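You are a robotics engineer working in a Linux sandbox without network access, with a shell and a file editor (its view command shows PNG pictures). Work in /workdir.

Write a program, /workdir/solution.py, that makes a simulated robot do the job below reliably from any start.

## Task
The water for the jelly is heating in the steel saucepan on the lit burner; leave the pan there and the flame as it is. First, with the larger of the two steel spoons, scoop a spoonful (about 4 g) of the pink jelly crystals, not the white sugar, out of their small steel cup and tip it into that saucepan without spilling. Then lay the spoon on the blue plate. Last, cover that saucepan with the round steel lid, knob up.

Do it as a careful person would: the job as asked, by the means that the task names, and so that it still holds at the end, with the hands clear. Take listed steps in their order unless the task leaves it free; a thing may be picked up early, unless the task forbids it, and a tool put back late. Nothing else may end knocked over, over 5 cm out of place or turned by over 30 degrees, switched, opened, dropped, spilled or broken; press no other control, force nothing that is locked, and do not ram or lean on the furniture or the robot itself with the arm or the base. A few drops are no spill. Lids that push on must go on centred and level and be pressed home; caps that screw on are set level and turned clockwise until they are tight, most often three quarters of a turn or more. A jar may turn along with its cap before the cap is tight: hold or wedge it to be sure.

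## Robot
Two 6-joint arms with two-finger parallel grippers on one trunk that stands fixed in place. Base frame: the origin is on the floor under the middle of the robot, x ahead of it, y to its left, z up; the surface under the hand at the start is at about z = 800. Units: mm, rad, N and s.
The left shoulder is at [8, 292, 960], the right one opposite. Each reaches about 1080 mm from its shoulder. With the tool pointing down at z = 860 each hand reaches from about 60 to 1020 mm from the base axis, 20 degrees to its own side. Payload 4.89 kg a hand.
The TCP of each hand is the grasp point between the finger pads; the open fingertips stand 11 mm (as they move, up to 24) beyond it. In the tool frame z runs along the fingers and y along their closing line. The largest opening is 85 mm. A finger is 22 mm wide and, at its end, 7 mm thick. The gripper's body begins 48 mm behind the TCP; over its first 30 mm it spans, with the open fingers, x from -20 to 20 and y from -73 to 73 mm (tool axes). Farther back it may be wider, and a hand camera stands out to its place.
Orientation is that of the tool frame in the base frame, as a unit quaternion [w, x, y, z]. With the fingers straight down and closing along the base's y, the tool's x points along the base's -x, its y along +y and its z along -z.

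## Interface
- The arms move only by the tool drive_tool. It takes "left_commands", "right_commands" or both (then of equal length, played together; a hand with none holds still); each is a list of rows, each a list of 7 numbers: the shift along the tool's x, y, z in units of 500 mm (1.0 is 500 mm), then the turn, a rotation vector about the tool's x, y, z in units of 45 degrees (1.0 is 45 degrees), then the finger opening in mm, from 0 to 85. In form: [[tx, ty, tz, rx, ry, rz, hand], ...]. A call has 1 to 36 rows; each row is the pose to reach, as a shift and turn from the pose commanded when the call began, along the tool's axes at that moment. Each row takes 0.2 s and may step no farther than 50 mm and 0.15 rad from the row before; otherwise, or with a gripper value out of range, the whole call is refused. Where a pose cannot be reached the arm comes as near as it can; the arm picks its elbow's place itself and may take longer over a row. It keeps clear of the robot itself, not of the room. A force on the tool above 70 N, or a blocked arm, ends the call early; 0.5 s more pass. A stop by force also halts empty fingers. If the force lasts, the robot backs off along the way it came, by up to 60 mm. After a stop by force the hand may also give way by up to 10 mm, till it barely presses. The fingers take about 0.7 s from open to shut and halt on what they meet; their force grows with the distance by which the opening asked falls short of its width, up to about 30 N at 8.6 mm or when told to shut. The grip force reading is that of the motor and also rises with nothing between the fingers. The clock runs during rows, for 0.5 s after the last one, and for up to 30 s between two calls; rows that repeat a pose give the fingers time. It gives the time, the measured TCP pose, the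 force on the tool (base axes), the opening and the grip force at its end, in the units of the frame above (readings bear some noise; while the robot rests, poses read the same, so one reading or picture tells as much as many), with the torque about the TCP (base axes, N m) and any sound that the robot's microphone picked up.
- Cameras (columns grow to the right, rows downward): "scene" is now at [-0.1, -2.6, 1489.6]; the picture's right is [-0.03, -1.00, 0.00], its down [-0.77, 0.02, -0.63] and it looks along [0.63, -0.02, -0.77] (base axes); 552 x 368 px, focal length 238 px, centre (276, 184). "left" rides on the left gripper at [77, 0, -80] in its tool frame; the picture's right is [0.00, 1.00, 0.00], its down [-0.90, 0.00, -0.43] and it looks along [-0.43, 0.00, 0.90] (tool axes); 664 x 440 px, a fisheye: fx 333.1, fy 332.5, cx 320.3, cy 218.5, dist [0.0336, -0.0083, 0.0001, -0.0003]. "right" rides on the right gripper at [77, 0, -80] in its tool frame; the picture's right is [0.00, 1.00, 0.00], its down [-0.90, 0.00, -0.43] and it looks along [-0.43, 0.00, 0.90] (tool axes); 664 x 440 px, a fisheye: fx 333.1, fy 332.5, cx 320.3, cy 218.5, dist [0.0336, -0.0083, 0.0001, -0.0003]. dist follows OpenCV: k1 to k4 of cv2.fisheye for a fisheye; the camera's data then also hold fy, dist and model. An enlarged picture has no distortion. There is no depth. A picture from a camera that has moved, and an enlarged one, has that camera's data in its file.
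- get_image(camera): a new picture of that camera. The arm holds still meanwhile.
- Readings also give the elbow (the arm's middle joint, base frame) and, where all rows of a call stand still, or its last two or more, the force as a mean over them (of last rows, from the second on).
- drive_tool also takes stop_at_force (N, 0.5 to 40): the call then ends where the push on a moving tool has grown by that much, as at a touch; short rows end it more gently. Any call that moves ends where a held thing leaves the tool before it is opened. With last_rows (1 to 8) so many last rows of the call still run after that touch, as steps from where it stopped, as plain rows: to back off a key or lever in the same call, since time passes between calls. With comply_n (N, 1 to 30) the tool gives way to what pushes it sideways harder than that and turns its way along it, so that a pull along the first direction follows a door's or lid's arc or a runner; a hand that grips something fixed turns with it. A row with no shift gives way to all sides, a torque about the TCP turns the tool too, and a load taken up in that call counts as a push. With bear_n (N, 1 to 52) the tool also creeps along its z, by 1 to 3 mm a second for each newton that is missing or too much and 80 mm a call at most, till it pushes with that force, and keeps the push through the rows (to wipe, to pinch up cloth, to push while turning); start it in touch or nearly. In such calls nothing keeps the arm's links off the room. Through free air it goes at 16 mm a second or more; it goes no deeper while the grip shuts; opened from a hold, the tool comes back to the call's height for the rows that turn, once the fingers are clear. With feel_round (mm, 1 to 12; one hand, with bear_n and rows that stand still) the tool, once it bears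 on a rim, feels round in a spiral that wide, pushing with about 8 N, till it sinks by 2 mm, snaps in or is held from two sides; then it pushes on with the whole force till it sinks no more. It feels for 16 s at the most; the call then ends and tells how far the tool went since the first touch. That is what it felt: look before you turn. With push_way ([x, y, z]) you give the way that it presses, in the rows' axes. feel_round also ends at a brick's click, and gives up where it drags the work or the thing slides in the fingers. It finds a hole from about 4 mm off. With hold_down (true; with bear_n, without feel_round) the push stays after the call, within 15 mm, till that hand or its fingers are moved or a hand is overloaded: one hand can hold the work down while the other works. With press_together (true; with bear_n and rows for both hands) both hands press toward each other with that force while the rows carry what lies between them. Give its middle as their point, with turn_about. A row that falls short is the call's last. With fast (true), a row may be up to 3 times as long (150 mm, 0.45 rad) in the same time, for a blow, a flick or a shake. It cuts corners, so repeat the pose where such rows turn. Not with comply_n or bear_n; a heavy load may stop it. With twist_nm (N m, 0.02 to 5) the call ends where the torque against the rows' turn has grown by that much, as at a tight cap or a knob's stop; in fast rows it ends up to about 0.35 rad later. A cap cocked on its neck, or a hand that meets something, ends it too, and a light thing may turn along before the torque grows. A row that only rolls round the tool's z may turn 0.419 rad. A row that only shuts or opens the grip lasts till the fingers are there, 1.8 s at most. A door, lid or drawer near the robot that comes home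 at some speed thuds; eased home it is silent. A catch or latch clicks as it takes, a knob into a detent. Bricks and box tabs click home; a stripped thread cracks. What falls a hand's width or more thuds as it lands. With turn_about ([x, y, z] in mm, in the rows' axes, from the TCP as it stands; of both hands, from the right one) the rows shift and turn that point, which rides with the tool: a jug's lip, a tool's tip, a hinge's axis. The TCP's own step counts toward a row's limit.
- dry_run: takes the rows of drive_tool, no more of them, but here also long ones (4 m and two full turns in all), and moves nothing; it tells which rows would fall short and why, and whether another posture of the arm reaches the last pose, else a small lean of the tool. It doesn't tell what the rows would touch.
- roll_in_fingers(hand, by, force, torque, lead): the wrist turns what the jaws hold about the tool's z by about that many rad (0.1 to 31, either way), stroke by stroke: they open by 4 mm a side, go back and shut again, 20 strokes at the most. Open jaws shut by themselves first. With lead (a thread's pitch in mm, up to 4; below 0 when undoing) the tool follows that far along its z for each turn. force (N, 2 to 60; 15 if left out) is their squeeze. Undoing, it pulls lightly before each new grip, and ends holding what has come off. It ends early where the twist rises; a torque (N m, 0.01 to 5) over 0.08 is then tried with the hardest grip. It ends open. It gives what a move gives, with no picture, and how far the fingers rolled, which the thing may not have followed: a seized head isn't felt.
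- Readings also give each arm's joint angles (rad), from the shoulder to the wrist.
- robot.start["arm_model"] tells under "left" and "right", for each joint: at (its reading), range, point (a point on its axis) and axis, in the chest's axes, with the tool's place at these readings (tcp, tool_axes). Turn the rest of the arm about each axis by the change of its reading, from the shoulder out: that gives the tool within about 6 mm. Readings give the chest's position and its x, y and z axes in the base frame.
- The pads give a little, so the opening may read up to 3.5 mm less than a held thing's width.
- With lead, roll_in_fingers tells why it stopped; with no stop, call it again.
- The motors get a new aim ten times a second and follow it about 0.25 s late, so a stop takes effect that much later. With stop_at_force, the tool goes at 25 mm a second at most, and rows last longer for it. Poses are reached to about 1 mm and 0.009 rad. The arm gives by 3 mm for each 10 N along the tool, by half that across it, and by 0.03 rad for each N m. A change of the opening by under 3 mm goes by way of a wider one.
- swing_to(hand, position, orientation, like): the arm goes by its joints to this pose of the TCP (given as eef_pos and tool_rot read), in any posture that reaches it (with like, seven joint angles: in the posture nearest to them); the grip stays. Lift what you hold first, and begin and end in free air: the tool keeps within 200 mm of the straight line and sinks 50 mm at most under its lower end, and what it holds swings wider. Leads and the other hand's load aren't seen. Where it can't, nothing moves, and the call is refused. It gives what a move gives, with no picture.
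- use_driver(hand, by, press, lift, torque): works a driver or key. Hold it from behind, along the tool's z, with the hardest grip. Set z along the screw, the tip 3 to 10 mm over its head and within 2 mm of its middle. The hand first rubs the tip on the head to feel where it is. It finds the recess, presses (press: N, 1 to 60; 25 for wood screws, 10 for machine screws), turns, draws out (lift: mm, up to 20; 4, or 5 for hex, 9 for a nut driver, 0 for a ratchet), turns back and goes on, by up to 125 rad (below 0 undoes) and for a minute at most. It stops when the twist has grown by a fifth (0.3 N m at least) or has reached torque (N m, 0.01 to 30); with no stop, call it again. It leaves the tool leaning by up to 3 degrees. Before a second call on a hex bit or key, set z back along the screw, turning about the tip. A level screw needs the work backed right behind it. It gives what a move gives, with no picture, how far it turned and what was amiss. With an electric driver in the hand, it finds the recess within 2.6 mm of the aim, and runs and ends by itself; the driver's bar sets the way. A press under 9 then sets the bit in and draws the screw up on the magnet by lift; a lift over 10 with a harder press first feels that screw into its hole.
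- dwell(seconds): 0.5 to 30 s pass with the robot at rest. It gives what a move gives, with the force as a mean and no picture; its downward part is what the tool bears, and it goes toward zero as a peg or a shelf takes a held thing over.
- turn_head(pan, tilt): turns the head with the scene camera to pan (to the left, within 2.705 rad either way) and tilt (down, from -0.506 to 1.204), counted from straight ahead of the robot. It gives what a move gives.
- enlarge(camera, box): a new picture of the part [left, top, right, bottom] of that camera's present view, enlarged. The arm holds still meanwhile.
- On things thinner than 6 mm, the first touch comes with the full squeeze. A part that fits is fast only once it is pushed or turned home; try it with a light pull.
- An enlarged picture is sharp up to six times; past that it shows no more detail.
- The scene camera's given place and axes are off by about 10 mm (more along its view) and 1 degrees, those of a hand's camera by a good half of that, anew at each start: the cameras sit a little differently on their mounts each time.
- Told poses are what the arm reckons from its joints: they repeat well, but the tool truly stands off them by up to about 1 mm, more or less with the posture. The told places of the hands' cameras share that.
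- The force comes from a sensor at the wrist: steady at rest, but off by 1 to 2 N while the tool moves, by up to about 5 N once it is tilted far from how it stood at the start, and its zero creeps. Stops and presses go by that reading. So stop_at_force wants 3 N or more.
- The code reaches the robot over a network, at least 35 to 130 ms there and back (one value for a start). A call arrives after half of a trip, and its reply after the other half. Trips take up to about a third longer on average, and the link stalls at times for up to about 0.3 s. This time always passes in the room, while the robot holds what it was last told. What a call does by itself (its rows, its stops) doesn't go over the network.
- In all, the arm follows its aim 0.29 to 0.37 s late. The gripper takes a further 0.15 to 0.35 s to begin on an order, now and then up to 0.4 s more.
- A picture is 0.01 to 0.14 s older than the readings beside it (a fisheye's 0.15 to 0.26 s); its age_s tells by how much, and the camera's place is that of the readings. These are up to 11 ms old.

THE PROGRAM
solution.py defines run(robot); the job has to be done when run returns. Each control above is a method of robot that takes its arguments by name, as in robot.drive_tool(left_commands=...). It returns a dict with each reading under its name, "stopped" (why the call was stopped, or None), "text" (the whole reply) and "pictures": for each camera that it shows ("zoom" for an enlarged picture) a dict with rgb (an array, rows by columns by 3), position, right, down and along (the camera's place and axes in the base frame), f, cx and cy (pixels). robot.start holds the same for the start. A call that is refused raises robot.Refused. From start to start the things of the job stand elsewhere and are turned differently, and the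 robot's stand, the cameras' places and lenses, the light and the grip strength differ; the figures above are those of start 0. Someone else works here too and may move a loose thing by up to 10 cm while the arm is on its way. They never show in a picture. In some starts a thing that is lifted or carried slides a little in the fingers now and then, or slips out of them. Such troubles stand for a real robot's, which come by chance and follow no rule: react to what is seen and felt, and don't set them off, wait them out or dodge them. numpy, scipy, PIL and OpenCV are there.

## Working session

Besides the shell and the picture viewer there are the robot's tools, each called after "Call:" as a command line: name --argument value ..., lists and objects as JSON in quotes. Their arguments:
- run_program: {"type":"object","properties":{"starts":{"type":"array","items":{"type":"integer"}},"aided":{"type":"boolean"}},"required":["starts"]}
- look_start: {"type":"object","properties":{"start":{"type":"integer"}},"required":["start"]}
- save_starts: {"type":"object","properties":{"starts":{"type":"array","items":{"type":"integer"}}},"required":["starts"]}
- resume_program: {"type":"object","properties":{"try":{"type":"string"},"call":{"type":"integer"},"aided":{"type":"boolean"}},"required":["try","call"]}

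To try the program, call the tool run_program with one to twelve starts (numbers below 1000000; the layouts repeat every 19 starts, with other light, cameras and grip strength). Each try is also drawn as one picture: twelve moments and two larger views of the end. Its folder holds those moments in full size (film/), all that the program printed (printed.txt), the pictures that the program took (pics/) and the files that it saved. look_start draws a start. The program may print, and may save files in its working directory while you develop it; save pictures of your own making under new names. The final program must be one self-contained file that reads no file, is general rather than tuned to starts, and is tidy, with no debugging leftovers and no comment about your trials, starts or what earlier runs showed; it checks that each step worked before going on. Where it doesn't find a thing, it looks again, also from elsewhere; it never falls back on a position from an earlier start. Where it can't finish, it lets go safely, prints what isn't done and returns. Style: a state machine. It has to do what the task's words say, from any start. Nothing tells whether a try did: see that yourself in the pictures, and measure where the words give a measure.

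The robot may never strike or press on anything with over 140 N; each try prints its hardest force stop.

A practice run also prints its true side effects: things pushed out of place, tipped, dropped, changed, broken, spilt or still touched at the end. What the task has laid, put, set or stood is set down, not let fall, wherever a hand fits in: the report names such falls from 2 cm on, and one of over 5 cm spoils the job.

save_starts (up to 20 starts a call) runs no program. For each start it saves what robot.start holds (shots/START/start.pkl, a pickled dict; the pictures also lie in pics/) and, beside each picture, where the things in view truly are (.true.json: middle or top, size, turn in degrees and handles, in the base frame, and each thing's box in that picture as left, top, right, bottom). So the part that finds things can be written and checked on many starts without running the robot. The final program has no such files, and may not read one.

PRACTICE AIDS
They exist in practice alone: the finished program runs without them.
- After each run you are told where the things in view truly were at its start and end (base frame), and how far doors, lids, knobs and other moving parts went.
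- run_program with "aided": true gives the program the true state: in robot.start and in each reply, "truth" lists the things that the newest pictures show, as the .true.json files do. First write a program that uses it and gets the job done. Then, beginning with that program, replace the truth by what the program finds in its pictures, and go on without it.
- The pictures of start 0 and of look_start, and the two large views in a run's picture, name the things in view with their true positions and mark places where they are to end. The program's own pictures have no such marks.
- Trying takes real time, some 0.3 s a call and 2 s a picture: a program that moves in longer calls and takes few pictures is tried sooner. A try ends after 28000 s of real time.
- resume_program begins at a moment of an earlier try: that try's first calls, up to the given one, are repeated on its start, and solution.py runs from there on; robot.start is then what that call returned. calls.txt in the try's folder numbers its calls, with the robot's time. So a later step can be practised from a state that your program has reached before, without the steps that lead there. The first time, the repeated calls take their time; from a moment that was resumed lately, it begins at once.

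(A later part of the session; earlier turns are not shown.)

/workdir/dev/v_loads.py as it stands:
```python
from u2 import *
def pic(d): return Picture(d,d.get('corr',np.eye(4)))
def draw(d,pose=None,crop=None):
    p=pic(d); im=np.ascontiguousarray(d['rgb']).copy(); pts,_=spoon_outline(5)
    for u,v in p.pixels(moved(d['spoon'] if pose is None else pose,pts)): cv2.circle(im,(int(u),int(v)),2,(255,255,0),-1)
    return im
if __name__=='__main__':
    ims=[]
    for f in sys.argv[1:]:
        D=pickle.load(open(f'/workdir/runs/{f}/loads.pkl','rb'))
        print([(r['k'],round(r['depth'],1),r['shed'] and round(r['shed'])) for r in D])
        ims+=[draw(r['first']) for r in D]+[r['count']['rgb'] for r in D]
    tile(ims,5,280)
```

```bash
cd /workdir && head -c 29000 src/f_job.py
```

```text
# ---------------------------------------------------------------- the job

# The spoon and the lid as spheres (x, y, z, radius) in their own frames.
SPOON_SPHERES = np.array([(-88, 0, 2, 7), (-68, 0, 2, 7), (-45, 0, 5, 7), (12, 0, 14, 5),
                          (28, 0, 15, 5), (46, 0, 8, 11), (62, 9, 7, 11), (62, -9, 7, 11),
                          (76, 5, 7, 11), (76, -5, 7, 11), (88, 0, 9, 8)], float)
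LID_SPHERES = np.array([(*(70 * heading(a)[:2]), 6, 10) for a in np.radians(range(0, 360, 20))])
LEAN = rad(40)
HEADINGS = np.radians(np.arange(-180, 180, 10))

# The scoop: the tip's place ahead of the cup's middle, its height, and the spoon's dip.
SCOOP = ((-5, 52, 55), (-5, 29, 55), (-2, 15, 52), (9, 8, 44), (21, 8, 36), (25, 14, 34),
         (25, 40, 34), (27, 46, 16), (29, 52, 0))

LEAST_SCORE = {"cup": 0.35, "plate": 0.3, "lid": 0.5, "spoon": 0.55}


def spoon_grasp(lean):
    """The tool's pose in the lying spoon's frame, the pads' corners just over the counter."""
    return shift((-13, 0, 1.0)) @ leaning_tool(lean) @ shift((11, 0, -24))


def lid_grasp():
    """The tool's pose in the lid's frame, the knob's head between the pads."""
    return shift(KNOB) @ leaning_tool(LEAN) @ shift((1.5, 0, -13))


def plumb(x, y, z):
    return frame((x, y, z)) @ turn(math.pi * Y)


class Job:
    """The state machine: each state is a method that returns the next one."""

    def __init__(self, robot):
        self.robot, self.room = robot, Room()
        self.right, self.left = (Arm(robot, side, self.room) for side in ("right", "left"))
        self.cameras = {arm: Camera(robot, arm) for arm in (self.right, self.left)}
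        self.spoon = None
        self.depth = 0.0
        self.loaded = False
        self.todo = ["tip the crystals into the pan", "lay the spoon on the plate", "cover the pan"]

    def work(self):
        state, failures = self.survey, {}
        while state is not None:
            try:
                print(f"[{state.__name__}]", end=" ")  # DEBUG
                state = state()
            except (Trouble, self.robot.Refused) as trouble:
                print(f"{state.__name__}: {trouble}")
                failures[state] = failures.get(state, 0) + 1
                if state == self.give_up:
                    break
                state = self.recover if failures[state] < 4 else self.give_up
        print("Not done: " + "; ".join(self.todo) if self.todo else "Done.")

    # ---- looking

    def park(self, arm):
        side = 1 if arm is self.left else -1
        arm.travel(*(plumb(x, side * 500, 1250) for x in (380, 450)))

    def look(self, arm, target, distance, yaws=(0, 30, -30, 60, -60), slant=6, above=12):
        """Aim the arm's camera at `target` from the first of these sides that it can get to."""
        camera = self.cameras[arm]
        arm.travel(*(camera.aimed(target, distance + farther, rad(yaw), rad(slant + more), rad(above))
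                     for more, farther in ((0, 0), (15, 0), (-15, 0), (15, 80), (30, 80))
                     for yaw in yaws))
        return camera

    def measure(self, camera, name, centre, reach):
        """The middle of the cup's, plate's, lid's or pan's rim, expected near `centre`."""
        radius = {"cup": CUP_RADIUS, "plate": PLATE_RADIUS, "lid": LID_RADIUS, "pan": PAN_RADIUS}[name]
        picture = camera.close_up(centre, radius + reach + 10)
        image = picture.blueness() if name == "plate" else picture.lightness()
        rays, share = trace_rim(picture, image, centre, radius, reach, 2.0, line=name == "pan")
        print("measure", name, round(share, 2), end=" ")  # DEBUG
        if share < 0.4:
            raise Trouble(f"the {name} is not where it was")
        found, _, misfit = fit_rim([(picture, rays)], centre, radius, camera.correction)
        print(found.round(1), (found - centre).round(1), round(misfit, 2))  # DEBUG
        if misfit > 1.8:
            raise Trouble(f"the {name}'s rim does not show clearly")
        return found

    def measure_standing(self, camera, name, reach):
        rim = {"cup": CUP_HEIGHT, "plate": PLATE_HEIGHT, "lid": LID_EDGE}[name] * Z
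        setattr(self.room, name, self.measure(camera, name, getattr(self.room, name) + rim, reach) - rim)

    def measure_pan(self, arm):
        side = 1 if arm is self.right else -1
        camera = self.look(arm, self.room.pan, 330, (side * 22, side * 10, side * 35), 32)
        self.room.pan = self.measure(camera, "pan", self.room.pan, 26)

    def calibrate(self, arm, centre, radius, views):
        """Fit the camera's mount to views of one round edge; returns the edge's middle."""
        sights = []
        for view in views:
            camera = self.look(arm, centre, *view)
            picture = camera.close_up(centre, radius + 32)
            rays, share = trace_rim(picture, picture.lightness(), centre, radius, 26, 5)
            print("view", round(share, 2), end=" ")  # DEBUG
            if share < 0.5:
                raise Trouble("the thing looked at is not where it was")
            sights.append((picture, rays))
        centre, correction, misfit = fit_rim(sights, centre, radius, None, calibrate=True)
        print("calibrated", centre.round(1), correction[:3, 3].round(1), round(misfit, 2))  # DEBUG
        if misfit > 0.9:
            raise Trouble("the views do not agree")
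        camera.correction, camera.calibrated = correction, True
        return centre

    def survey(self):
        """Find the loose things from above, from more places if need be."""
        wanted = ["cup", "plate"] + ["lid"] * (self.left.held is None)
        wanted += ["spoon"] * (self.right.held is None and len(self.todo) > 1)
        found = {name: (0.0, None) for name in wanted}
        for count, (arm, x, y) in enumerate((
                (self.right, 480, -160), (self.left, 480, 330), (self.right, 600, -20),
                (self.left, 600, 450), (self.right, 420, -380), (self.left, 400, 100))):
            missing = [name for name in wanted if found[name][0] < LEAST_SCORE[name]]
            if not missing and count >= 2:
                break
            if arm is self.right and self.loaded:
                continue
            if count >= 2:
                self.park(self.left if arm is self.right else self.right)
            arm.travel(plumb(x, y, 1260))
            view = Overview(self.cameras[arm].take(), (230, y - 560), (840, y + 560))
            for name in wanted:
                found[name] = max(found[name], getattr(view, name)(), key=lambda f: f[0])
        print({n: (round(f[0], 2), (f[1][:2, 3] if n == "spoon" else f[1][:2]).round()) for n, f in found.items()})  # DEBUG
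        for name, (score, place) in found.items():
            if score < LEAST_SCORE[name]:
                raise Trouble(f"the {name} is not to be seen")
            setattr(self if name == "spoon" else self.room, name, place)
        return self.find_pan if self.room.pan is None else self.resume

    def find_pan(self):
        """The pan is the one with the flame round it."""
        self.park(self.left)
        for y, yaw in ((0, 15), (-150, 0), (150, 30)):
            camera = self.look(self.right, np.array([860.0, y, 950]), 500, (yaw, 0), 40, 10)
            score, place = Overview(camera.take(), (600, y - 450), (1150, y + 450)).pan()
            print("pan", round(score, 2), place)  # DEBUG
            if score > 0.35:
                self.room.pan = place
                return self.resume
        raise Trouble("no pan on a lit burner is to be seen")

    def resume(self):
        """Go on with the first thing that is not done."""
        if len(self.todo) > 1:
            self.park(self.left)
            if not self.cameras[self.right].calibrated:
                return self.calibrate_right
            if self.right.held is None:
                return self.take_spoon
            return self.lay_spoon if len(self.todo) == 2 else self.pour if self.loaded else self.scoop
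        self.park(self.right)
        if not self.todo:
            return self.park(self.left)
        if not self.cameras[self.left].calibrated:
            return self.calibrate_left
        return self.take_lid if self.left.held is None else self.cover

    def calibrate_right(self):
        rim = CUP_HEIGHT * Z
        self.room.cup = self.calibrate(self.right, self.room.cup + rim, CUP_RADIUS, (
            (400, (30, 0), 15, 15), (210, (-60, -80, -40), 10, 10),
            (210, (120, 100, 140), 10, 10), (210, (30, 0, 60), 25, 20))) - rim
        self.measure_pan(self.right)
        return self.take_spoon

    def calibrate_left(self):
        rim = LID_EDGE * Z
        self.room.lid = self.calibrate(self.left, self.room.lid + rim, LID_RADIUS, (
            (420, (0, -30), 10, 15), (260, (90, 70, 110), 10, 12),
            (260, (-90, -70, -110), 10, 12), (260, (0, -30, 30), 35, 15))) - rim
        self.measure_pan(self.left)
        return self.take_lid

    # ---- the spoon

    def see_lying_spoon(self, picture, reach, first=-95.0):
        pose, share = fit_lying_spoon(picture, self.spoon, reach, first)
        print("spoon", pose[:3, 3].round(1), np.degrees(rotvec(pose))[2].round(1), round(share, 2))  # DEBUG
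        if share < 0.68:
            raise Trouble("the spoon is not where it was")
        self.spoon = pose

    def plan_spoon_grasp(self, lying, lean):
        """The clearest (merit, hover, grasp, opening, way out), or None."""
        arm, grasp, plans = self.right, spoon_grasp(lean), []
        load = carried(SPOON_SPHERES, inv(grasp))
        for skew in (0, 4, -4, 8, -8):
            spoon = lying @ shift(PINCH) @ turn(rad(skew) * Z) @ shift(-PINCH)
            down = spoon @ grasp
            for back in (0, 25, 50):
                hover = spoon @ shift((-back, 0, 45)) @ grasp
                out = [down, spoon @ shift((0, 0, 5)) @ grasp, spoon @ shift((-back, 0, 8)) @ grasp,
                       hover]
                leaving = arm.clearance(straight(out, 12), ("counter",), 8, load)
                for opening in (34, 22):
                    coming = arm.clearance(straight([hover, down], 12), ("counter",), opening)
                    merit = min(coming, leaving, 12) - 0.5 * abs(skew) - 0.02 * back + 0.05 * opening
                    if min(coming, leaving) > 2:
                        plans.append((merit, hover, down, opening, out))
        return max(plans, key=lambda plan: plan[0], default=None)

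    def take_spoon(self):
        """Pinch the handle from behind; a more upright hand does it where there is no room."""
        arm = self.right
        camera = self.look(arm, moved(self.spoon, PINCH), 300)
        self.see_lying_spoon(camera.close_up(moved(self.spoon, PINCH), 145), 20)
        for lean in np.radians((40, 25, 10, -5, -20)):
            plan = self.plan_spoon_grasp(self.spoon, lean)
            if plan:
                break
        else:
            raise Trouble("no room to grasp the spoon")
        arm.travel(plan[1], opening=plan[3])
        self.see_lying_spoon(camera.close_up(moved(self.spoon, (35, 0, 10)), 85), 6, -25)
        plan = self.plan_spoon_grasp(self.spoon, lean)
        if not plan:
            raise Trouble("no room to grasp the spoon")
        _, hover, down, opening, out = plan
        arm.move(hover, opening=opening)
        if arm.feel(down, 6):
            print("touched", arm.pose[:3, 3] - down[:3, 3])  # DEBUG
            if gap(arm.pose, down)[0] > 4:
                raise Trouble("something is in the fingers' way")
            arm.move(shift(Z) @ arm.pose)
        arm.grip(0)
        print("gripped", np.degrees(lean), arm.width, arm.force)  # DEBUG
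        if not 5 < arm.width < 15:
            arm.grip(opening)
            raise Trouble("the fingers missed the spoon")
        arm.hold(inv(spoon_grasp(lean)), SPOON_SPHERES)
        arm.taken_at = down
        arm.move(*out[1:], step=15)
        if not self.see_spoon_in_hand() or (len(self.todo) == 3 and not self.fit_to_scoop()):
            return self.relay_spoon
        return self.scoop if len(self.todo) == 3 else self.lay_spoon

    def see_spoon_in_hand(self):
        """Measure how the spoon sits in the fingers.  Tells whether that could be seen."""
        arm = self.right
        before = arm.pose @ arm.held
        self.bowl_picture = self.cameras[arm].close_up(moved(before, (55, 0, 12)), 62)
        pose, share = fit_held_spoon(self.bowl_picture, before)
        e = spoon_grasp(LEAN) @ inv(arm.pose) @ pose  # DEBUG
        print("in hand", (moved(e, BOWL) - BOWL).round(1), np.degrees(rotvec(e)).round(), round(share, 2), arm.width)  # DEBUG
        keep("bowl", self.bowl_picture, arm, pose)  # DEBUG
        if share > 0.55:
            arm.hold(inv(arm.pose) @ pose, SPOON_SPHERES)
        return share > 0.55

    def fit_to_scoop(self):
        """Whether the spoon sits in the fingers nearly as a grasp from behind leaves it."""
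        slid = spoon_grasp(LEAN) @ self.right.held
        roll, pitch, _ = np.abs(rotvec(slid))
        return roll < rad(12) and pitch < rad(12) and abs(moved(slid, PINCH)[0] - PINCH[0]) < 16

    def relay_spoon(self):
        """Lay the spoon on a bare patch of the counter where it can be taken from behind."""
        arm = self.right
        place = self.spoon[:3, 3] * (1, 1, 0) + COUNTER * Z
        view = Overview(self.look(arm, place, 380).take(), place[:2] - 300, place[:2] + 300)
        spots = sorted(((math.hypot(dx, dy) / 100 + abs(spin), dx, dy, spin) for spin in HEADINGS[::3]
                        for dx in range(-120, 121, 30) for dy in range(-120, 121, 30)))
        yaw, clutter = rotvec(self.spoon)[2], view.clutter()
        for _, dx, dy, spin in spots:
            spot = frame(place + (dx, dy, 0), yaw + spin)
            outline = moved(spot, SPOON_SPHERES[:, :3])
            if (outline[:, 0].min() < self.room.pan[0] - 470
                    or self.room.distance(outline, ("counter",)).min() < 35
                    or view.at(clutter, outline).any()):
                continue
            down = arm.holding(spot)
            if (arm.merit([shift(50 * Z) @ down, down], ("counter",), 34, least=12)
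                    and arm.merit([spot @ spoon_grasp(LEAN)] * 2, ("counter",), 34, least=12)):
                self.set_down(arm, down, 30)
                self.spoon = spot
                return self.take_spoon
        raise Trouble("no free spot to turn the spoon on")

    def set_down(self, arm, pose, opening):
        """Lower what the arm holds to about `pose` till it touches, let go and rise."""
        arm.travel(shift(45 * Z) @ pose)
        arm.move(shift(28 * Z) @ pose)
        touched = arm.feel(shift(-10 * Z) @ pose, 4, step=3.0)
        print("set down", touched, (arm.pose - pose)[:3, 3].round(1), arm.force)  # DEBUG
        self.release(arm, opening)

    @staticmethod
    def release(arm, opening):
        arm.grip(opening)
        arm.let_go()
        arm.move(shift(15 * Z) @ arm.pose, shift(60 * Z) @ arm.pose, step=15)

    def over_cup(self, yaw, ahead, height, dip, point=TIP):
        place = self.room.cup + ahead * heading(yaw) + height * Z
        return self.right.holding(frame(place, yaw, rad(dip)), point)

    def scoop_poses(self, yaw):
        return [self.over_cup(yaw, ahead, height - self.depth * (height < 25), dip)
                for ahead, height, dip in SCOOP]

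    def settle_poses(self, yaw):
        return [self.over_cup(yaw, 0, height, dip, BOWL) for height, dip in ((66, -8), (76, -17), (76, 0))]

    def pour_poses(self, yaw, side):
        return [self.right.holding(frame(self.room.pan + height * Z, yaw, rad(dip), side * rad(roll)), BOWL)
                for height, dip, roll in ((75, 0, 0), (38, 4, 0), (24, 22, 30), (18, 35, 70),
                                          (18, 35, 108))]

    def carry_path(self, start, goal):
        """A clear path for the level, loaded spoon; None if there is none."""
        for back in (0, 60, 120):
            aside = shift(-back * X) @ start
            top = shift((goal[2, 3] - start[2, 3]) * Z) @ aside
            path = straight([start, shift(15 * Z) @ aside, top, goal], 22, 0.06)
            if self.right.clearance(path, ("cup",)) > 10:
                return path
        return None

    def plan_transfer(self):
        """The headings for scooping and pouring, and the way to roll, with most room to spare."""
        arm = self.right
        scoops = [(arm.merit([self.over_cup(yaw, 0, 85, 28, BOWL), *self.scoop_poses(yaw),
                              *self.settle_poses(yaw)], ("cup", "counter")), yaw) for yaw in HEADINGS]
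        pours = [(arm.merit(self.pour_poses(yaw, side), ("pan",)), yaw, side)
                 for yaw in HEADINGS for side in (1, -1)]
        pairs = sorted(((a + b - 0.2 * abs(wrap(scoop - pour)), scoop, pour, side)
                        for a, scoop in scoops if a for b, pour, side in pours if b), reverse=True)
        for _, scoop, pour, side in pairs[:80]:
            if self.carry_path(self.settle_poses(scoop)[-1], self.pour_poses(pour, side)[0]) is not None:
                return scoop, (pour, side)
        raise Trouble("no way from the cup to the pan")

    def scoop(self):
        """Draw the bowl through the crystals and let the heap settle in it."""
        arm, camera = self.right, self.cameras[self.right]
        self.scoop_yaw, self.pour_way = self.plan_transfer()
        arm.travel(self.over_cup(self.scoop_yaw, -45, 85, 28, BOWL))
        self.measure_standing(camera, "cup", 20)
        arm.move(self.scoop_poses(self.scoop_yaw)[0], step=15)
        self.measure_standing(camera, "cup", 6)
        if not (self.see_spoon_in_hand() and self.fit_to_scoop()):
            arm.move(shift(40 * Z) @ arm.pose)
            return self.relay_spoon
        stopped = arm.follow(straight([arm.pose, *self.scoop_poses(self.scoop_yaw)], 4, 0.05),
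                             stop_at_force=12)
        if stopped:
            raise Trouble(f"the spoon caught in the cup: {stopped}")
        self.loaded = True
        arm.move(*self.settle_poses(self.scoop_yaw), step=6, angle=0.06)
        return self.weigh

    def weigh(self):
        self.see_spoon_in_hand()
        print("spoonful", spoonful(self.bowl_picture, self.right.pose @ self.right.held))  # DEBUG
        return self.pour

    def pour(self):
        """Carry the spoon level to the pan, turn it over low in the pan, and see it empty."""
        arm, camera = self.right, self.cameras[self.right]
        path = self.carry_path(arm.pose, self.pour_poses(*self.pour_way)[0])
        if path is None:
            raise Trouble("no way from here to the pan")
        arm.run(path)
        self.measure(camera, "pan", self.room.pan, 14)
        self.see_spoon_in_hand()
        poses = self.pour_poses(*self.pour_way)
        arm.move(*poses[1:], step=10, angle=0.09)
        self.robot.dwell(seconds=0.5)
        arm.move(*poses[-2::-1])
        self.loaded = False
        self.see_spoon_in_hand()
        self.todo.pop(0)
        return self.lay_spoon

    def lay_spoon(self):
        """Lay the spoon across the plate's middle and see it there."""
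        arm, camera = self.right, self.cameras[self.right]

        def laid(yaw):
            return arm.holding(frame(self.room.plate + 13 * Z, yaw, rad(2.5)))

        now = rotvec(arm.pose @ arm.held)[2]
        merit, yaw = max((arm.merit([shift(110 * Z) @ laid(yaw), laid(yaw)], ("plate", "counter"), 30)
                          * (1 - 0.05 * abs(wrap(yaw - now))), yaw) for yaw in HEADINGS)
        if not merit:
            raise Trouble("no room to lay the spoon on the plate")
        arm.travel(shift(110 * Z) @ laid(yaw))
        self.measure_standing(camera, "plate", 26)
        self.see_spoon_in_hand()
        self.spoon = laid(yaw) @ arm.held
        self.set_down(arm, laid(yaw), 30)
        return self.check_spoon

    def check_spoon(self):
        camera = self.look(self.right, self.room.plate, 300)
        self.measure_standing(camera, "plate", 14)
        self.see_lying_spoon(camera.close_up(self.spoon[:3, 3], 130), 14)
        if np.linalg.norm((self.spoon[:3, 3] - self.room.plate)[:2]) > 25:
            return self.take_spoon
        self.todo.pop(0)
        return self.resume

    # ---- the lid

    def lid_pose(self, place, yaw):
        return frame(place, yaw) @ lid_grasp()

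    def take_lid(self):
        """Take the lid by its knob, with the hand leaning so that it reaches the pan."""
        arm, camera = self.left, self.cameras[self.left]

        def way(yaw):
            down = self.lid_pose(self.room.lid, yaw)
            return [shift(70 * Z) @ down, down]

        merit, yaw = max((arm.merit(way(yaw), ("lid", "counter"), 55) * (1 - 0.05 * abs(yaw + 0.5)), yaw)
                         for yaw in HEADINGS)
        if not merit:
            raise Trouble("no room to grasp the lid")
        arm.travel(way(yaw)[0], opening=55)
        self.measure_standing(camera, "lid", 20)
        hover, down = way(yaw)
        arm.move(hover, shift(25 * Z) @ down)
        if arm.feel(down, 6):
            raise Trouble("something is in the fingers' way")
        arm.grip(0)
        print("gripped", np.degrees(yaw), arm.width, arm.force)  # DEBUG
        if not 22 < arm.width < 34:
            arm.grip(55)
            raise Trouble("the fingers missed the knob")
        arm.hold(inv(lid_grasp()), LID_SPHERES)
        arm.taken_at, self.room.lid = down, None
        arm.move(shift(10 * Z) @ down, shift(45 * Z) @ down, step=12)
        self.see_lid_in_hand()
        return self.cover

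    def see_lid_in_hand(self):
        """Measure how the lid hangs in the fingers, which keep its knob between them."""
        arm = self.left
        pose, share = fit_held_lid(self.cameras[arm].take(), arm.pose @ arm.held)
        held = inv(arm.pose) @ pose
        e = lid_grasp() @ held  # DEBUG
        print("lid in hand", (moved(e, KNOB) - KNOB).round(1), np.degrees(rotvec(e)).round(1), round(share, 2), arm.width)  # DEBUG
        if share < 0.55:
            raise Trouble("the lid is not in the fingers as it was")
        arm.hold(shift(-held[1, 3] * Y) @ held, LID_SPHERES)

    def cover(self):
        """Set the lid level on the pan's rim."""
        arm = self.left

        def seated(yaw):
            return arm.holding(frame(self.room.pan, yaw))

        merit, yaw = max((arm.merit([shift(60 * Z) @ seated(yaw), seated(yaw)], ("pan", "handle")), yaw)
                         for yaw in HEADINGS)
        print("cover", merit, np.degrees(yaw))  # DEBUG
        if not merit:
            raise Trouble("no room to set the lid on the pan")
        arm.travel(shift(60 * Z) @ seated(yaw))
        self.see_lid_in_hand()
        arm.move(shift(14 * Z) @ seated(yaw), step=15)
        touched = arm.feel(shift(-12 * Z) @ seated(yaw), 4, step=2.0)
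        print("lid down", touched, (arm.pose - seated(yaw))[:3, 3].round(1), arm.force)  # DEBUG
        self.release(arm, 55)
        self.room.lid = self.room.pan.copy()
        return self.check_lid

    def check_lid(self):
        camera = self.look(self.left, self.room.pan, 300, (-22, -10, -35), 25)
        self.measure(camera, "lid", self.room.pan + 2 * Z, 14)
        self.todo.pop(0)
        return self.resume

    # ---- when something goes wrong

    def recover(self):
        """See what the hands still hold, lift them clear, and look round again."""
        reply = self.robot.dwell(seconds=0.5)
        for arm in (self.right, self.left):
            arm.read(reply)
            if arm.width < 1:
                arm.let_go()
            if arm.clearance(arm.pose, slack=-1) < 30:
                arm.move(shift(60 * Z) @ arm.pose, step=15)
        self.loaded &= self.right.held is not None
        return self.survey

    def give_up(self):
        """Put back what the hands hold and take them out of the way."""
        for arm in (self.right, self.left):
            if arm.held is not None:
                self.set_down(arm, arm.taken_at, arm.width + 20)
            self.park(arm)


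def run(robot):
    Job(robot).work()
```

```bash
cd /workdir && for s in 22 26 28 30; do echo "=== $s"; cut -c1-220 runs/011_start$s/log.txt | head -60; done; cat dev/build.sh dev/x_log.py dev/u2.py
```

```text
=== 22
[survey] {'cup': (0.82, array([472.,  98.])), 'plate': (0.75, array([ 420., -256.])), 'lid': (0.84, array([472., 420.])), 'spoon': (0.86, array([496., -30.]))}
[find_pan] pan 0.69 [812.    0.  991.5]
[resume] [calibrate_right] view 1.0 view 1.0 view 1.0 view 1.0 calibrated [465.3  96.5 841.5] [ 0.1  1.8 -1. ] 0.14
measure pan 1.0 [ 8.166e+02 -4.000e-01  9.915e+02] [ 4.6 -0.4  0. ] 0.41
[take_spoon] spoon [489.4 -32.4 800. ] 17.1 0.98
spoon [494.9 -25.7 800. ] 18.5 0.51
take_spoon: the spoon is not where it was
[recover] [survey] {'cup': (0.78, array([472.,  92.])), 'plate': (0.73, array([ 426., -260.])), 'lid': (0.84, array([474., 416.])), 'spoon': (0.85, array([508.,  34.]))}
[resume] [take_spoon] spoon [498.5  38.1 800. ] 31.6 0.8
take_spoon: no room to grasp the spoon
[recover] [survey] {'cup': (0.77, array([458.,  88.])), 'plate': (0.72, array([ 426., -262.])), 'lid': (0.84, array([474., 416.])), 'spoon': (0.84, array([510.,  34.]))}
[resume] [take_spoon] spoon [499.1  36.8 800. ] 31.4 0.81
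take_spoon: no room to grasp the spoon
[recover] [survey] {'cup': (0.79, array([472.,  92.])), 'plate': (0.72, array([ 426., -262.])), 'lid': (0.84, array([474., 416.])), 'spoon': (0.85, array([510.,  34.]))}
[resume] [take_spoon] spoon [498.8  38.3 800. ] 31.6 0.8
take_spoon: no room to grasp the spoon
[give_up] Not done: tip the crystals into the pan; lay the spoon on the plate; cover the pan
=== 26
[survey] {'cup': (0.77, array([462., 158.])), 'plate': (0.52, array([ 544., -248.])), 'lid': (0.78, array([562., 314.])), 'spoon': (0.85, array([516.,  30.]))}
[find_pan] pan 0.4 [876.   58.  991.5]
[resume] [calibrate_right] view 1.0 view 1.0 view 1.0 view 1.0 calibrated [465.5 154.1 841.5] [ 0.5  0.6 18.5] 0.17
measure pan 1.0 [867.9  50.6 991.5] [-8.1 -7.4  0. ] 1.02
[take_spoon] spoon [522.   25.6 800. ] 158.6 0.98
take_spoon: right arm: no clear way
[recover] [survey] {'cup': (0.76, array([468., 150.])), 'plate': (0.74, array([ 540., -248.])), 'lid': (0.85, array([568., 304.])), 'spoon': (0.87, array([518.,  26.]))}
[resume] [take_spoon] spoon [522.2  26.5 800. ] 158.6 0.97
take_spoon: right arm: no clear way
[recover] [survey] {'cup': (0.77, array([468., 150.])), 'plate': (0.73, array([ 540., -248.])), 'lid': (0.85, array([568., 304.])), 'spoon': (0.86, array([518.,  26.]))}
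[resume] [take_spoon] spoon [521.8  26.6 800. ] 158.6 0.96
take_spoon: right arm: no clear way
[recover] [survey] {'cup': (0.75, array([462., 158.])), 'plate': (0.73, array([ 542., -248.])), 'lid': (0.85, array([568., 306.])), 'spoon': (0.86, array([516.,  30.]))}
[resume] [take_spoon] spoon [522.1  26.5 800. ] 158.4 0.95
take_spoon: right arm: no clear way
[give_up] Not done: tip the crystals into the pan; lay the spoon on the plate; cover the pan
=== 28
[survey] {'cup': (0.84, array([508.,  48.])), 'plate': (0.74, array([ 406., -252.])), 'lid': (0.86, array([422., 248.])), 'spoon': (0.83, array([388., -80.]))}
[find_pan] pan 0.66 [818.  -50.  991.5]
[resume] [calibrate_right] view 1.0 view 1.0 view 1.0 view 1.0 calibrated [511.9  33.2 841.5] [2.6 0.  3.6] 0.2
measure pan 1.0 [816.1 -52.7 991.5] [-1.9 -2.7  0. ] 0.38
[take_spoon] spoon [390.4 -97.1 800. ] 5.6 0.95
spoon [391.8 -96.8 800. ] 5.6 0.93
gripped 25.0 8.0 [ 1.  -0.7 -0.1]
in hand [-6.6 -1.6 22. ] [ 12. -17.   1.] 0.89 8.0
[relay_spoon] relay_spoon: no free spot to turn the spoon on
[recover] [survey] {'cup': (0.83, array([508.,  44.])), 'plate': (0.35, array([ 406., -258.])), 'lid': (0.86, array([422., 246.]))}
[resume] [scoop] measure cup 0.5 [511.8  33.4 841.5] [  3.8 -10.6   0. ] 0.2
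measure cup 0.51 [511.2  32.8 841.5] [-0.7 -0.6  0. ] 0.05
in hand [-5.4 -2.5 19.7] [  7. -15.  -1.] 0.81 8.0
[relay_spoon] relay_spoon: no free spot to turn the spoon on
[recover] [survey] {'cup': (0.83, array([508.,  44.])), 'plate': (0.35, array([ 406., -258.])), 'lid': (0.87, array([422., 244.]))}
[resume] [scoop] measure cup 0.51 [511.7  34.3 841.5] [ 3.7 -9.7  0. ] 0.1
measure cup 0.51 [512.1  33.2 841.5] [ 0.4 -1.   0. ] 0.22
in hand [-6.5 -2.9 20.8] [ 12. -16.  -1.] 0.83 8.0
[relay_spoon] relay_spoon: no free spot to turn the spoon on
[recover] [survey] {'cup': (0.81, array([508.,  44.])), 'plate': (0.35, array([ 406., -260.])), 'lid': (0.86, array([422., 246.]))}
[resume] [scoop] measure cup 0.5 [511.7  33.4 841.5] [  3.7 -10.6   0. ] 0.15
measure cup 0.5 [511.4  33.  841.5] [-0.3 -0.4  0. ] 0.12
in hand [-5.9 -2.4 19.6] [  6. -15.  -1.] 0.82 8.0
[relay_spoon] relay_spoon: no free spot to turn the spoon on
[give_up] set down True [ 0.8  0.3 -0.7] [ 0.7 -0.8  0.4]
Not done: tip the crystals into the pan; lay the spoon on the plate; cover the pan
=== 30
[survey] {'cup': (0.8, array([410., 164.])), 'plate': (0.75, array([ 470., -168.])), 'lid': (0.83, array([442., 374.])), 'spoon': (0.86, array([442.,  42.]))}
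[find_pan] pan 0.68 [822.   56.  991.5]
[resume] [calibrate_right] view 1.0 view 1.0 view 1.0 view 1.0 calibrated [399.5 165.1 841.5] [-2.6  1.6 -3.6] 0.17
measure pan 1.0 [818.8  49.4 991.5] [-3.2 -6.6  0. ] 0.4
[take_spoon] spoon [448.3  40.1 800. ] 173.2 0.97
spoon [448.8  41.6 800. ] 172.9 0.92
gripped 25.0 7.9 [-1.9  0.   1.8]
in hand [-9.   7.4  0.8] [-18.  -2.   5.] 0.6 0.0
[relay_spoon] relay_spoon: right arm: what it held has slipped out
[recover] [survey] {'cup': (0.81, array([400., 158.])), 'plate': (0.74, array([ 464., -174.])), 'lid': (0.84, array([446., 370.])), 'spoon': (0.81, array([450.,  36.]))}
[resume] [take_spoon] spoon [454.5  39.2 800. ] 171.3 0.96
spoon [453.1  39.5 800. ] 171.3 0.88
gripped 25.0 7.9 [-1.1  0.3  1. ]
in hand [-5.5  4.8 20.6] [ 18. -15.   6.] 0.95 7.9
[relay_spoon] relay_spoon: right arm: what it held has slipped out
[recover] [survey] {'cup': (0.81, array([400., 158.])), 'plate': (0.74, array([ 464., -176.])), 'lid': (0.84, array([444., 374.])), 'spoon': (0.81, array([586., -16.]))}
[resume] [take_spoon] spoon [586.6   2.9 800. ] 158.9 0.49
take_spoon: the spoon is not where it was
[recover] [survey] {'cup': (0.79, array([400., 160.])), 'plate': (0.74, array([ 464., -174.])), 'lid': (0.84, array([446., 370.])), 'spoon': (0.82, array([584., -18.]))}
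[resume] [take_spoon] spoon [587.1   3.4 800. ] 159.2 0.49
take_spoon: the spoon is not where it was
[recover] [survey] {'cup': (0.79, array([398., 158.])), 'plate': (0.74, array([ 462., -174.])), 'lid': (0.83, array([446., 372.])), 'spoon': (0.82, array([586., -18.]))}
[resume] [take_spoon] spoon [588.   3. 800.] 159.1 0.49
take_spoon: the spoon is not where it was
[recover] [survey] {'cup': (0.79, array([400., 158.])), 'plate': (0.74, array([ 464., -174.])), 'lid': (0.83, array([444., 374.])), 'spoon': (0.82, array([586., -16.]))}
[resume] [take_spoon] spoon [586.5   2.7 800. ] 159.1 0.49
take_spoon: the spoon is not where it was
[give_up] Not done: tip the crystals into the pan; lay the spoon on the plate; cover the pan
#!/bin/bash
cd /workdir; cat src/*.py "$@" > solution.py; python3 -m py_compile solution.py && wc -l solution.py


import builtins, pickle
KEPT = []
def keep(tag, picture, arm, pose=None):
    KEPT.append(dict(picture.data, tag=tag, corr=inv(picture.told) @ picture.pose, tool=arm.pose, spoon=pose, state=STATE[0]))
    pickle.dump(KEPT, open('kept.pkl', 'wb'))
STATE = ['']
def print(*a, **k):
    text = ' '.join(str(v) for v in a)
    if text.startswith('['): STATE[0] = text
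    with open('log.txt', 'a') as f: f.write(text + k.get('end', '\n'))
    if (': ' in text and not text.startswith('{')) or text == 'Done.': builtins.print(text)
import pickle, sys, glob, numpy as np, cv2, types, time
from PIL import Image
np.set_printoptions(precision=2,suppress=True,linewidth=160)
S=types.ModuleType('S'); exec(''.join(open(f).read() for f in sorted(glob.glob('/workdir/src/*.py'))),S.__dict__)
globals().update({k:v for k,v in S.__dict__.items() if not k.startswith('__')})
STARTS=[0,1,2,3,6,8,9,11,14,17]
def views(s): return pickle.load(open(f'/workdir/runs/007_start{s}/views.pkl','rb'))
def tile(ims,cols,w,out='/workdir/dev/m.png'):
    ims=[Image.fromarray(np.clip(i,0,255).astype(np.uint8)).convert('RGB') for i in ims]
    ims=[i.resize((w,int(i.height*w/i.width)),Image.LANCZOS) for i in ims]; h=max(i.height for i in ims)
    W=Image.new('RGB',(w*cols,h*((len(ims)+cols-1)//cols)))
    for k,i in enumerate(ims): W.paste(i,(w*(k%cols),h*(k//cols)))
    W.save(out)
```

```bash
cd /workdir && ls runs/011_start30 runs/011_start30/film | head -40; cat runs/011_start30/calls.txt | cut -c1-200 | head -80; cat dev/t_roll.py dev/t_fing.py dev/t_hand.py | head -150
```

```text
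runs/011_start30:
calls.txt
film
film.png
kept.pkl
log.txt
pics
printed.txt
solution.py

runs/011_start30/film:
00_0s.png
01_15s.png
02_30s.png
03_47s.png
04_58s.png
05_72s.png
06_83s.png
07_99s.png
08_113s.png
09_141s.png
10_163s.png
11_179s.png
1 1.6 s drive_tool
2 1.6 s get_image
3 8.1 s drive_tool
4 8.2 s get_image
5 15.2 s drive_tool
6 17.1 s drive_tool
7 17.2 s get_image
8 18.2 s drive_tool
9 21.0 s drive_tool
10 21.0 s enlarge
11 24.4 s drive_tool
12 24.5 s enlarge
13 29.9 s drive_tool
14 31.2 s drive_tool
15 31.3 s enlarge
16 34.9 s drive_tool
17 35.0 s enlarge
18 38.2 s drive_tool
19 38.2 s enlarge
20 40.8 s drive_tool
21 40.9 s enlarge
22 43.0 s drive_tool
23 43.1 s enlarge
24 44.2 s drive_tool
25 47.3 s drive_tool
26 48.9 s drive_tool
27 50.6 s drive_tool
28 50.7 s enlarge
29 52.6 s drive_tool
30 53.7 s dwell
31 55.2 s drive_tool
32 58.0 s drive_tool
33 58.0 s get_image
34 64.8 s drive_tool
35 64.8 s get_image
36 72.0 s drive_tool
37 74.3 s drive_tool
38 74.4 s enlarge
39 76.5 s drive_tool
40 76.6 s enlarge
41 77.7 s drive_tool
42 80.8 s drive_tool
43 82.8 s drive_tool
44 84.5 s drive_tool
45 84.7 s enlarge
46 88.1 s drive_tool
47 89.2 s dwell
48 91.3 s drive_tool
49 91.4 s get_image
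50 99.1 s drive_tool
51 99.2 s get_image
52 106.5 s drive_tool
53 108.9 s drive_tool
54 109.0 s enlarge
55 110.6 s dwell
56 113.0 s drive_tool
57 113.0 s get_image
58 120.5 s drive_tool
59 120.5 s get_image
60 128.0 s drive_tool
61 130.3 s drive_tool
62 130.4 s enlarge
63 132.0 s dwell
64 134.3 s drive_tool
65 134.4 s get_image
66 141.1 s drive_tool
67 141.1 s get_image
68 148.7 s drive_tool
69 151.1 s drive_tool
70 151.2 s enlarge
71 152.8 s dwell
72 155.2 s drive_tool
73 155.3 s get_image
74 163.0 s drive_tool
75 163.1 s get_image
76 170.9 s drive_tool
77 173.3 s drive_tool
78 173.4 s enlarge
79 178.1 s drive_tool
80 179.0 s drive_tool
from t_hand import *
def tool_of(st,side):
    w,x,y,z=st[side+'_tool_rot']; T=shift(st[side+'_eef_pos']); T[:3,:3]=Rotation.from_quat([x,y,z,w]).as_matrix(); return T
st=pickle.load(open('/workdir/shots/0/start.pkl','rb'))
MOUNT={s:inv(tool_of(st,s))@Picture(st['pictures'][s],np.eye(4)).told for s in ('left','right')}
def finger_outline(half):
    pts=[(11,s*(half+t),z) for s in (-1,1) for t in (0,7) for z in np.arange(-10,21,2.)]
    return np.array(pts,float),np.tile(Z,(len(pts),1))
if __name__=='__main__':
  ims=[]
  for f in sys.argv[1:]:
    K=pickle.load(open(f'/workdir/runs/{f}/kept.pkl','rb')); corr=K[0]['corr']; mount=inv(K[0]['tool'])@pic(K[0]).told
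    paths=sorted(glob.glob(f'/workdir/runs/{f}/pics/*zoom.png')); ds=[load_pic(p,corr) for p in paths]
    for k in K:
        if 'take_spoon' not in k['state']: continue
        i=[i for i,d in enumerate(ds) if np.linalg.norm(np.array(d['position'])-k['position'])<0.01 and d['f']==k['f']][0]
        d=ds[i-1]; p=pic(d); tool=p.told@inv(mount); lean=math.acos(-tool[2,2])
        nominal=tool@inv(spoon_grasp(lean)); nominal=shift((800-nominal[2,3])*Z)@nominal
        pose,sh=fit_lying_spoon(p,nominal,12,-25)
        pose2,sh2=fit_outline(p,spoon_outline(-25),lambda q: pose@frame((q[0],q[1],q[4]),q[2]/90,0,q[3]/15),(2,4,3,7,1))
        pose2,sh2=fit_outline(p,spoon_outline(-25),lambda q: pose2@frame((q[0],q[1],q[4]),q[2]/90,0,q[3]/15),(2,2,2,3,1))
        best=max(((fit_outline(p,finger_outline(h),lambda q: tool@shift((0,q[0],0)),(4,)),h) for h in np.arange(9,19,.25)),key=lambda r:r[0][1])
        (fp,fsh),h=best; e=spoon_grasp(lean)@inv(k['tool'])@k['spoon']
        hy=(inv(tool)@np.r_[moved(pose2,PINCH),1])[1]; hy1=(inv(tool)@np.r_[moved(pose,PINCH),1])[1]
        print(f,f"lean {np.degrees(lean):.0f} lying roll {np.degrees(rotvec(inv(pose)@pose2)[0]):.1f} sh {sh:.2f}/{sh2:.2f} pinch y diff {hy-hy1:.1f} | fingers y {(inv(tool)@fp)[1,3]:.2f} half {h} sh {fsh:.2f} | in hand roll {np.degrees(rotvec(e)[0]):.0f}")
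        im=draw(d,pose2)
        for u,v in p.pixels(moved(fp,finger_outline(h)[0])): cv2.circle(im,(int(u),int(v)),1,(255,0,0),-1)
        ims.append(im[100:,130:530])
  tile(ims,4,340)
from t_roll import *
CORR=pickle.load(open('corr.pkl','rb')); ims=[]
print(st['arm_model']['right']['range'])
for s in (0,3,9):
    v=views(s)
    for key,c in (('survey_r','cup'),('survey_l','lid')):
        d=v[key]; p=Picture(d,CORR[s,c]); T=d['tool']
        y,z=np.meshgrid(np.arange(-75,75,.2),np.arange(25,-60,-.2))
        im,_=p.sample(moved(T,np.stack([0*y+11,y,z],-1))); im=np.clip(255*(im/255)**0.6,0,255).astype(np.uint8).copy()
        for yy in (-49.5,-42.5,42.5,49.5):
            for zz in (11,0,-13,-26): cv2.circle(im,(int((yy+75)*5),int((25-zz)*5)),2,(255,0,0),-1)
        ims.append(im)
tile(ims,2,700)
from v_loads import *
import json,os
def load_pic(path,corr):
    d=json.load(open(path[:-4]+'.json')); d['rgb']=np.array(Image.open(path).convert('RGB')); d['corr']=corr; return d
def fit(p,before,R=(10,12,3)):
    def pose_of(q): return before@frame(PINCH+(q[0],0,0),q[2]/75,q[1]/75)@shift(-PINCH)
    b,sh=fit_outline(p,pose_of,R,5); return b,sh,pose_of(b)
if __name__=='__main__':
  ims=[]
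  for f in sys.argv[1:]:
    D=pickle.load(open(f'/workdir/runs/{f}/loads.pkl','rb')); corr=D[0]['first']['corr']
    mount=inv(D[0]['first']['tool'])@pic(D[0]['first']).told
    for path in sorted(glob.glob(f'/workdir/runs/{f}/pics/*zoom.png'))[7:-4]:
        d=load_pic(path,corr); p=pic(d)
        # tool pose from camera position & earlier mount is not available for zoom axes; use position + same box
        same=[r[k] for r in D for k in ('first','after') if np.linalg.norm(np.array(r[k]['position'])-d['position'])<0.01]
        if not same: continue
        before=same[0]['tool']@inv(spoon_grasp(LEAN))
        t=time.time(); b,sh,pose=fit(p,before); print(os.path.basename(path),b,round(sh,2),round(time.time()-t,1))
        ims.append(draw(d,pose)[130:530,130:530])
  tile(ims[::3],4,330)
```

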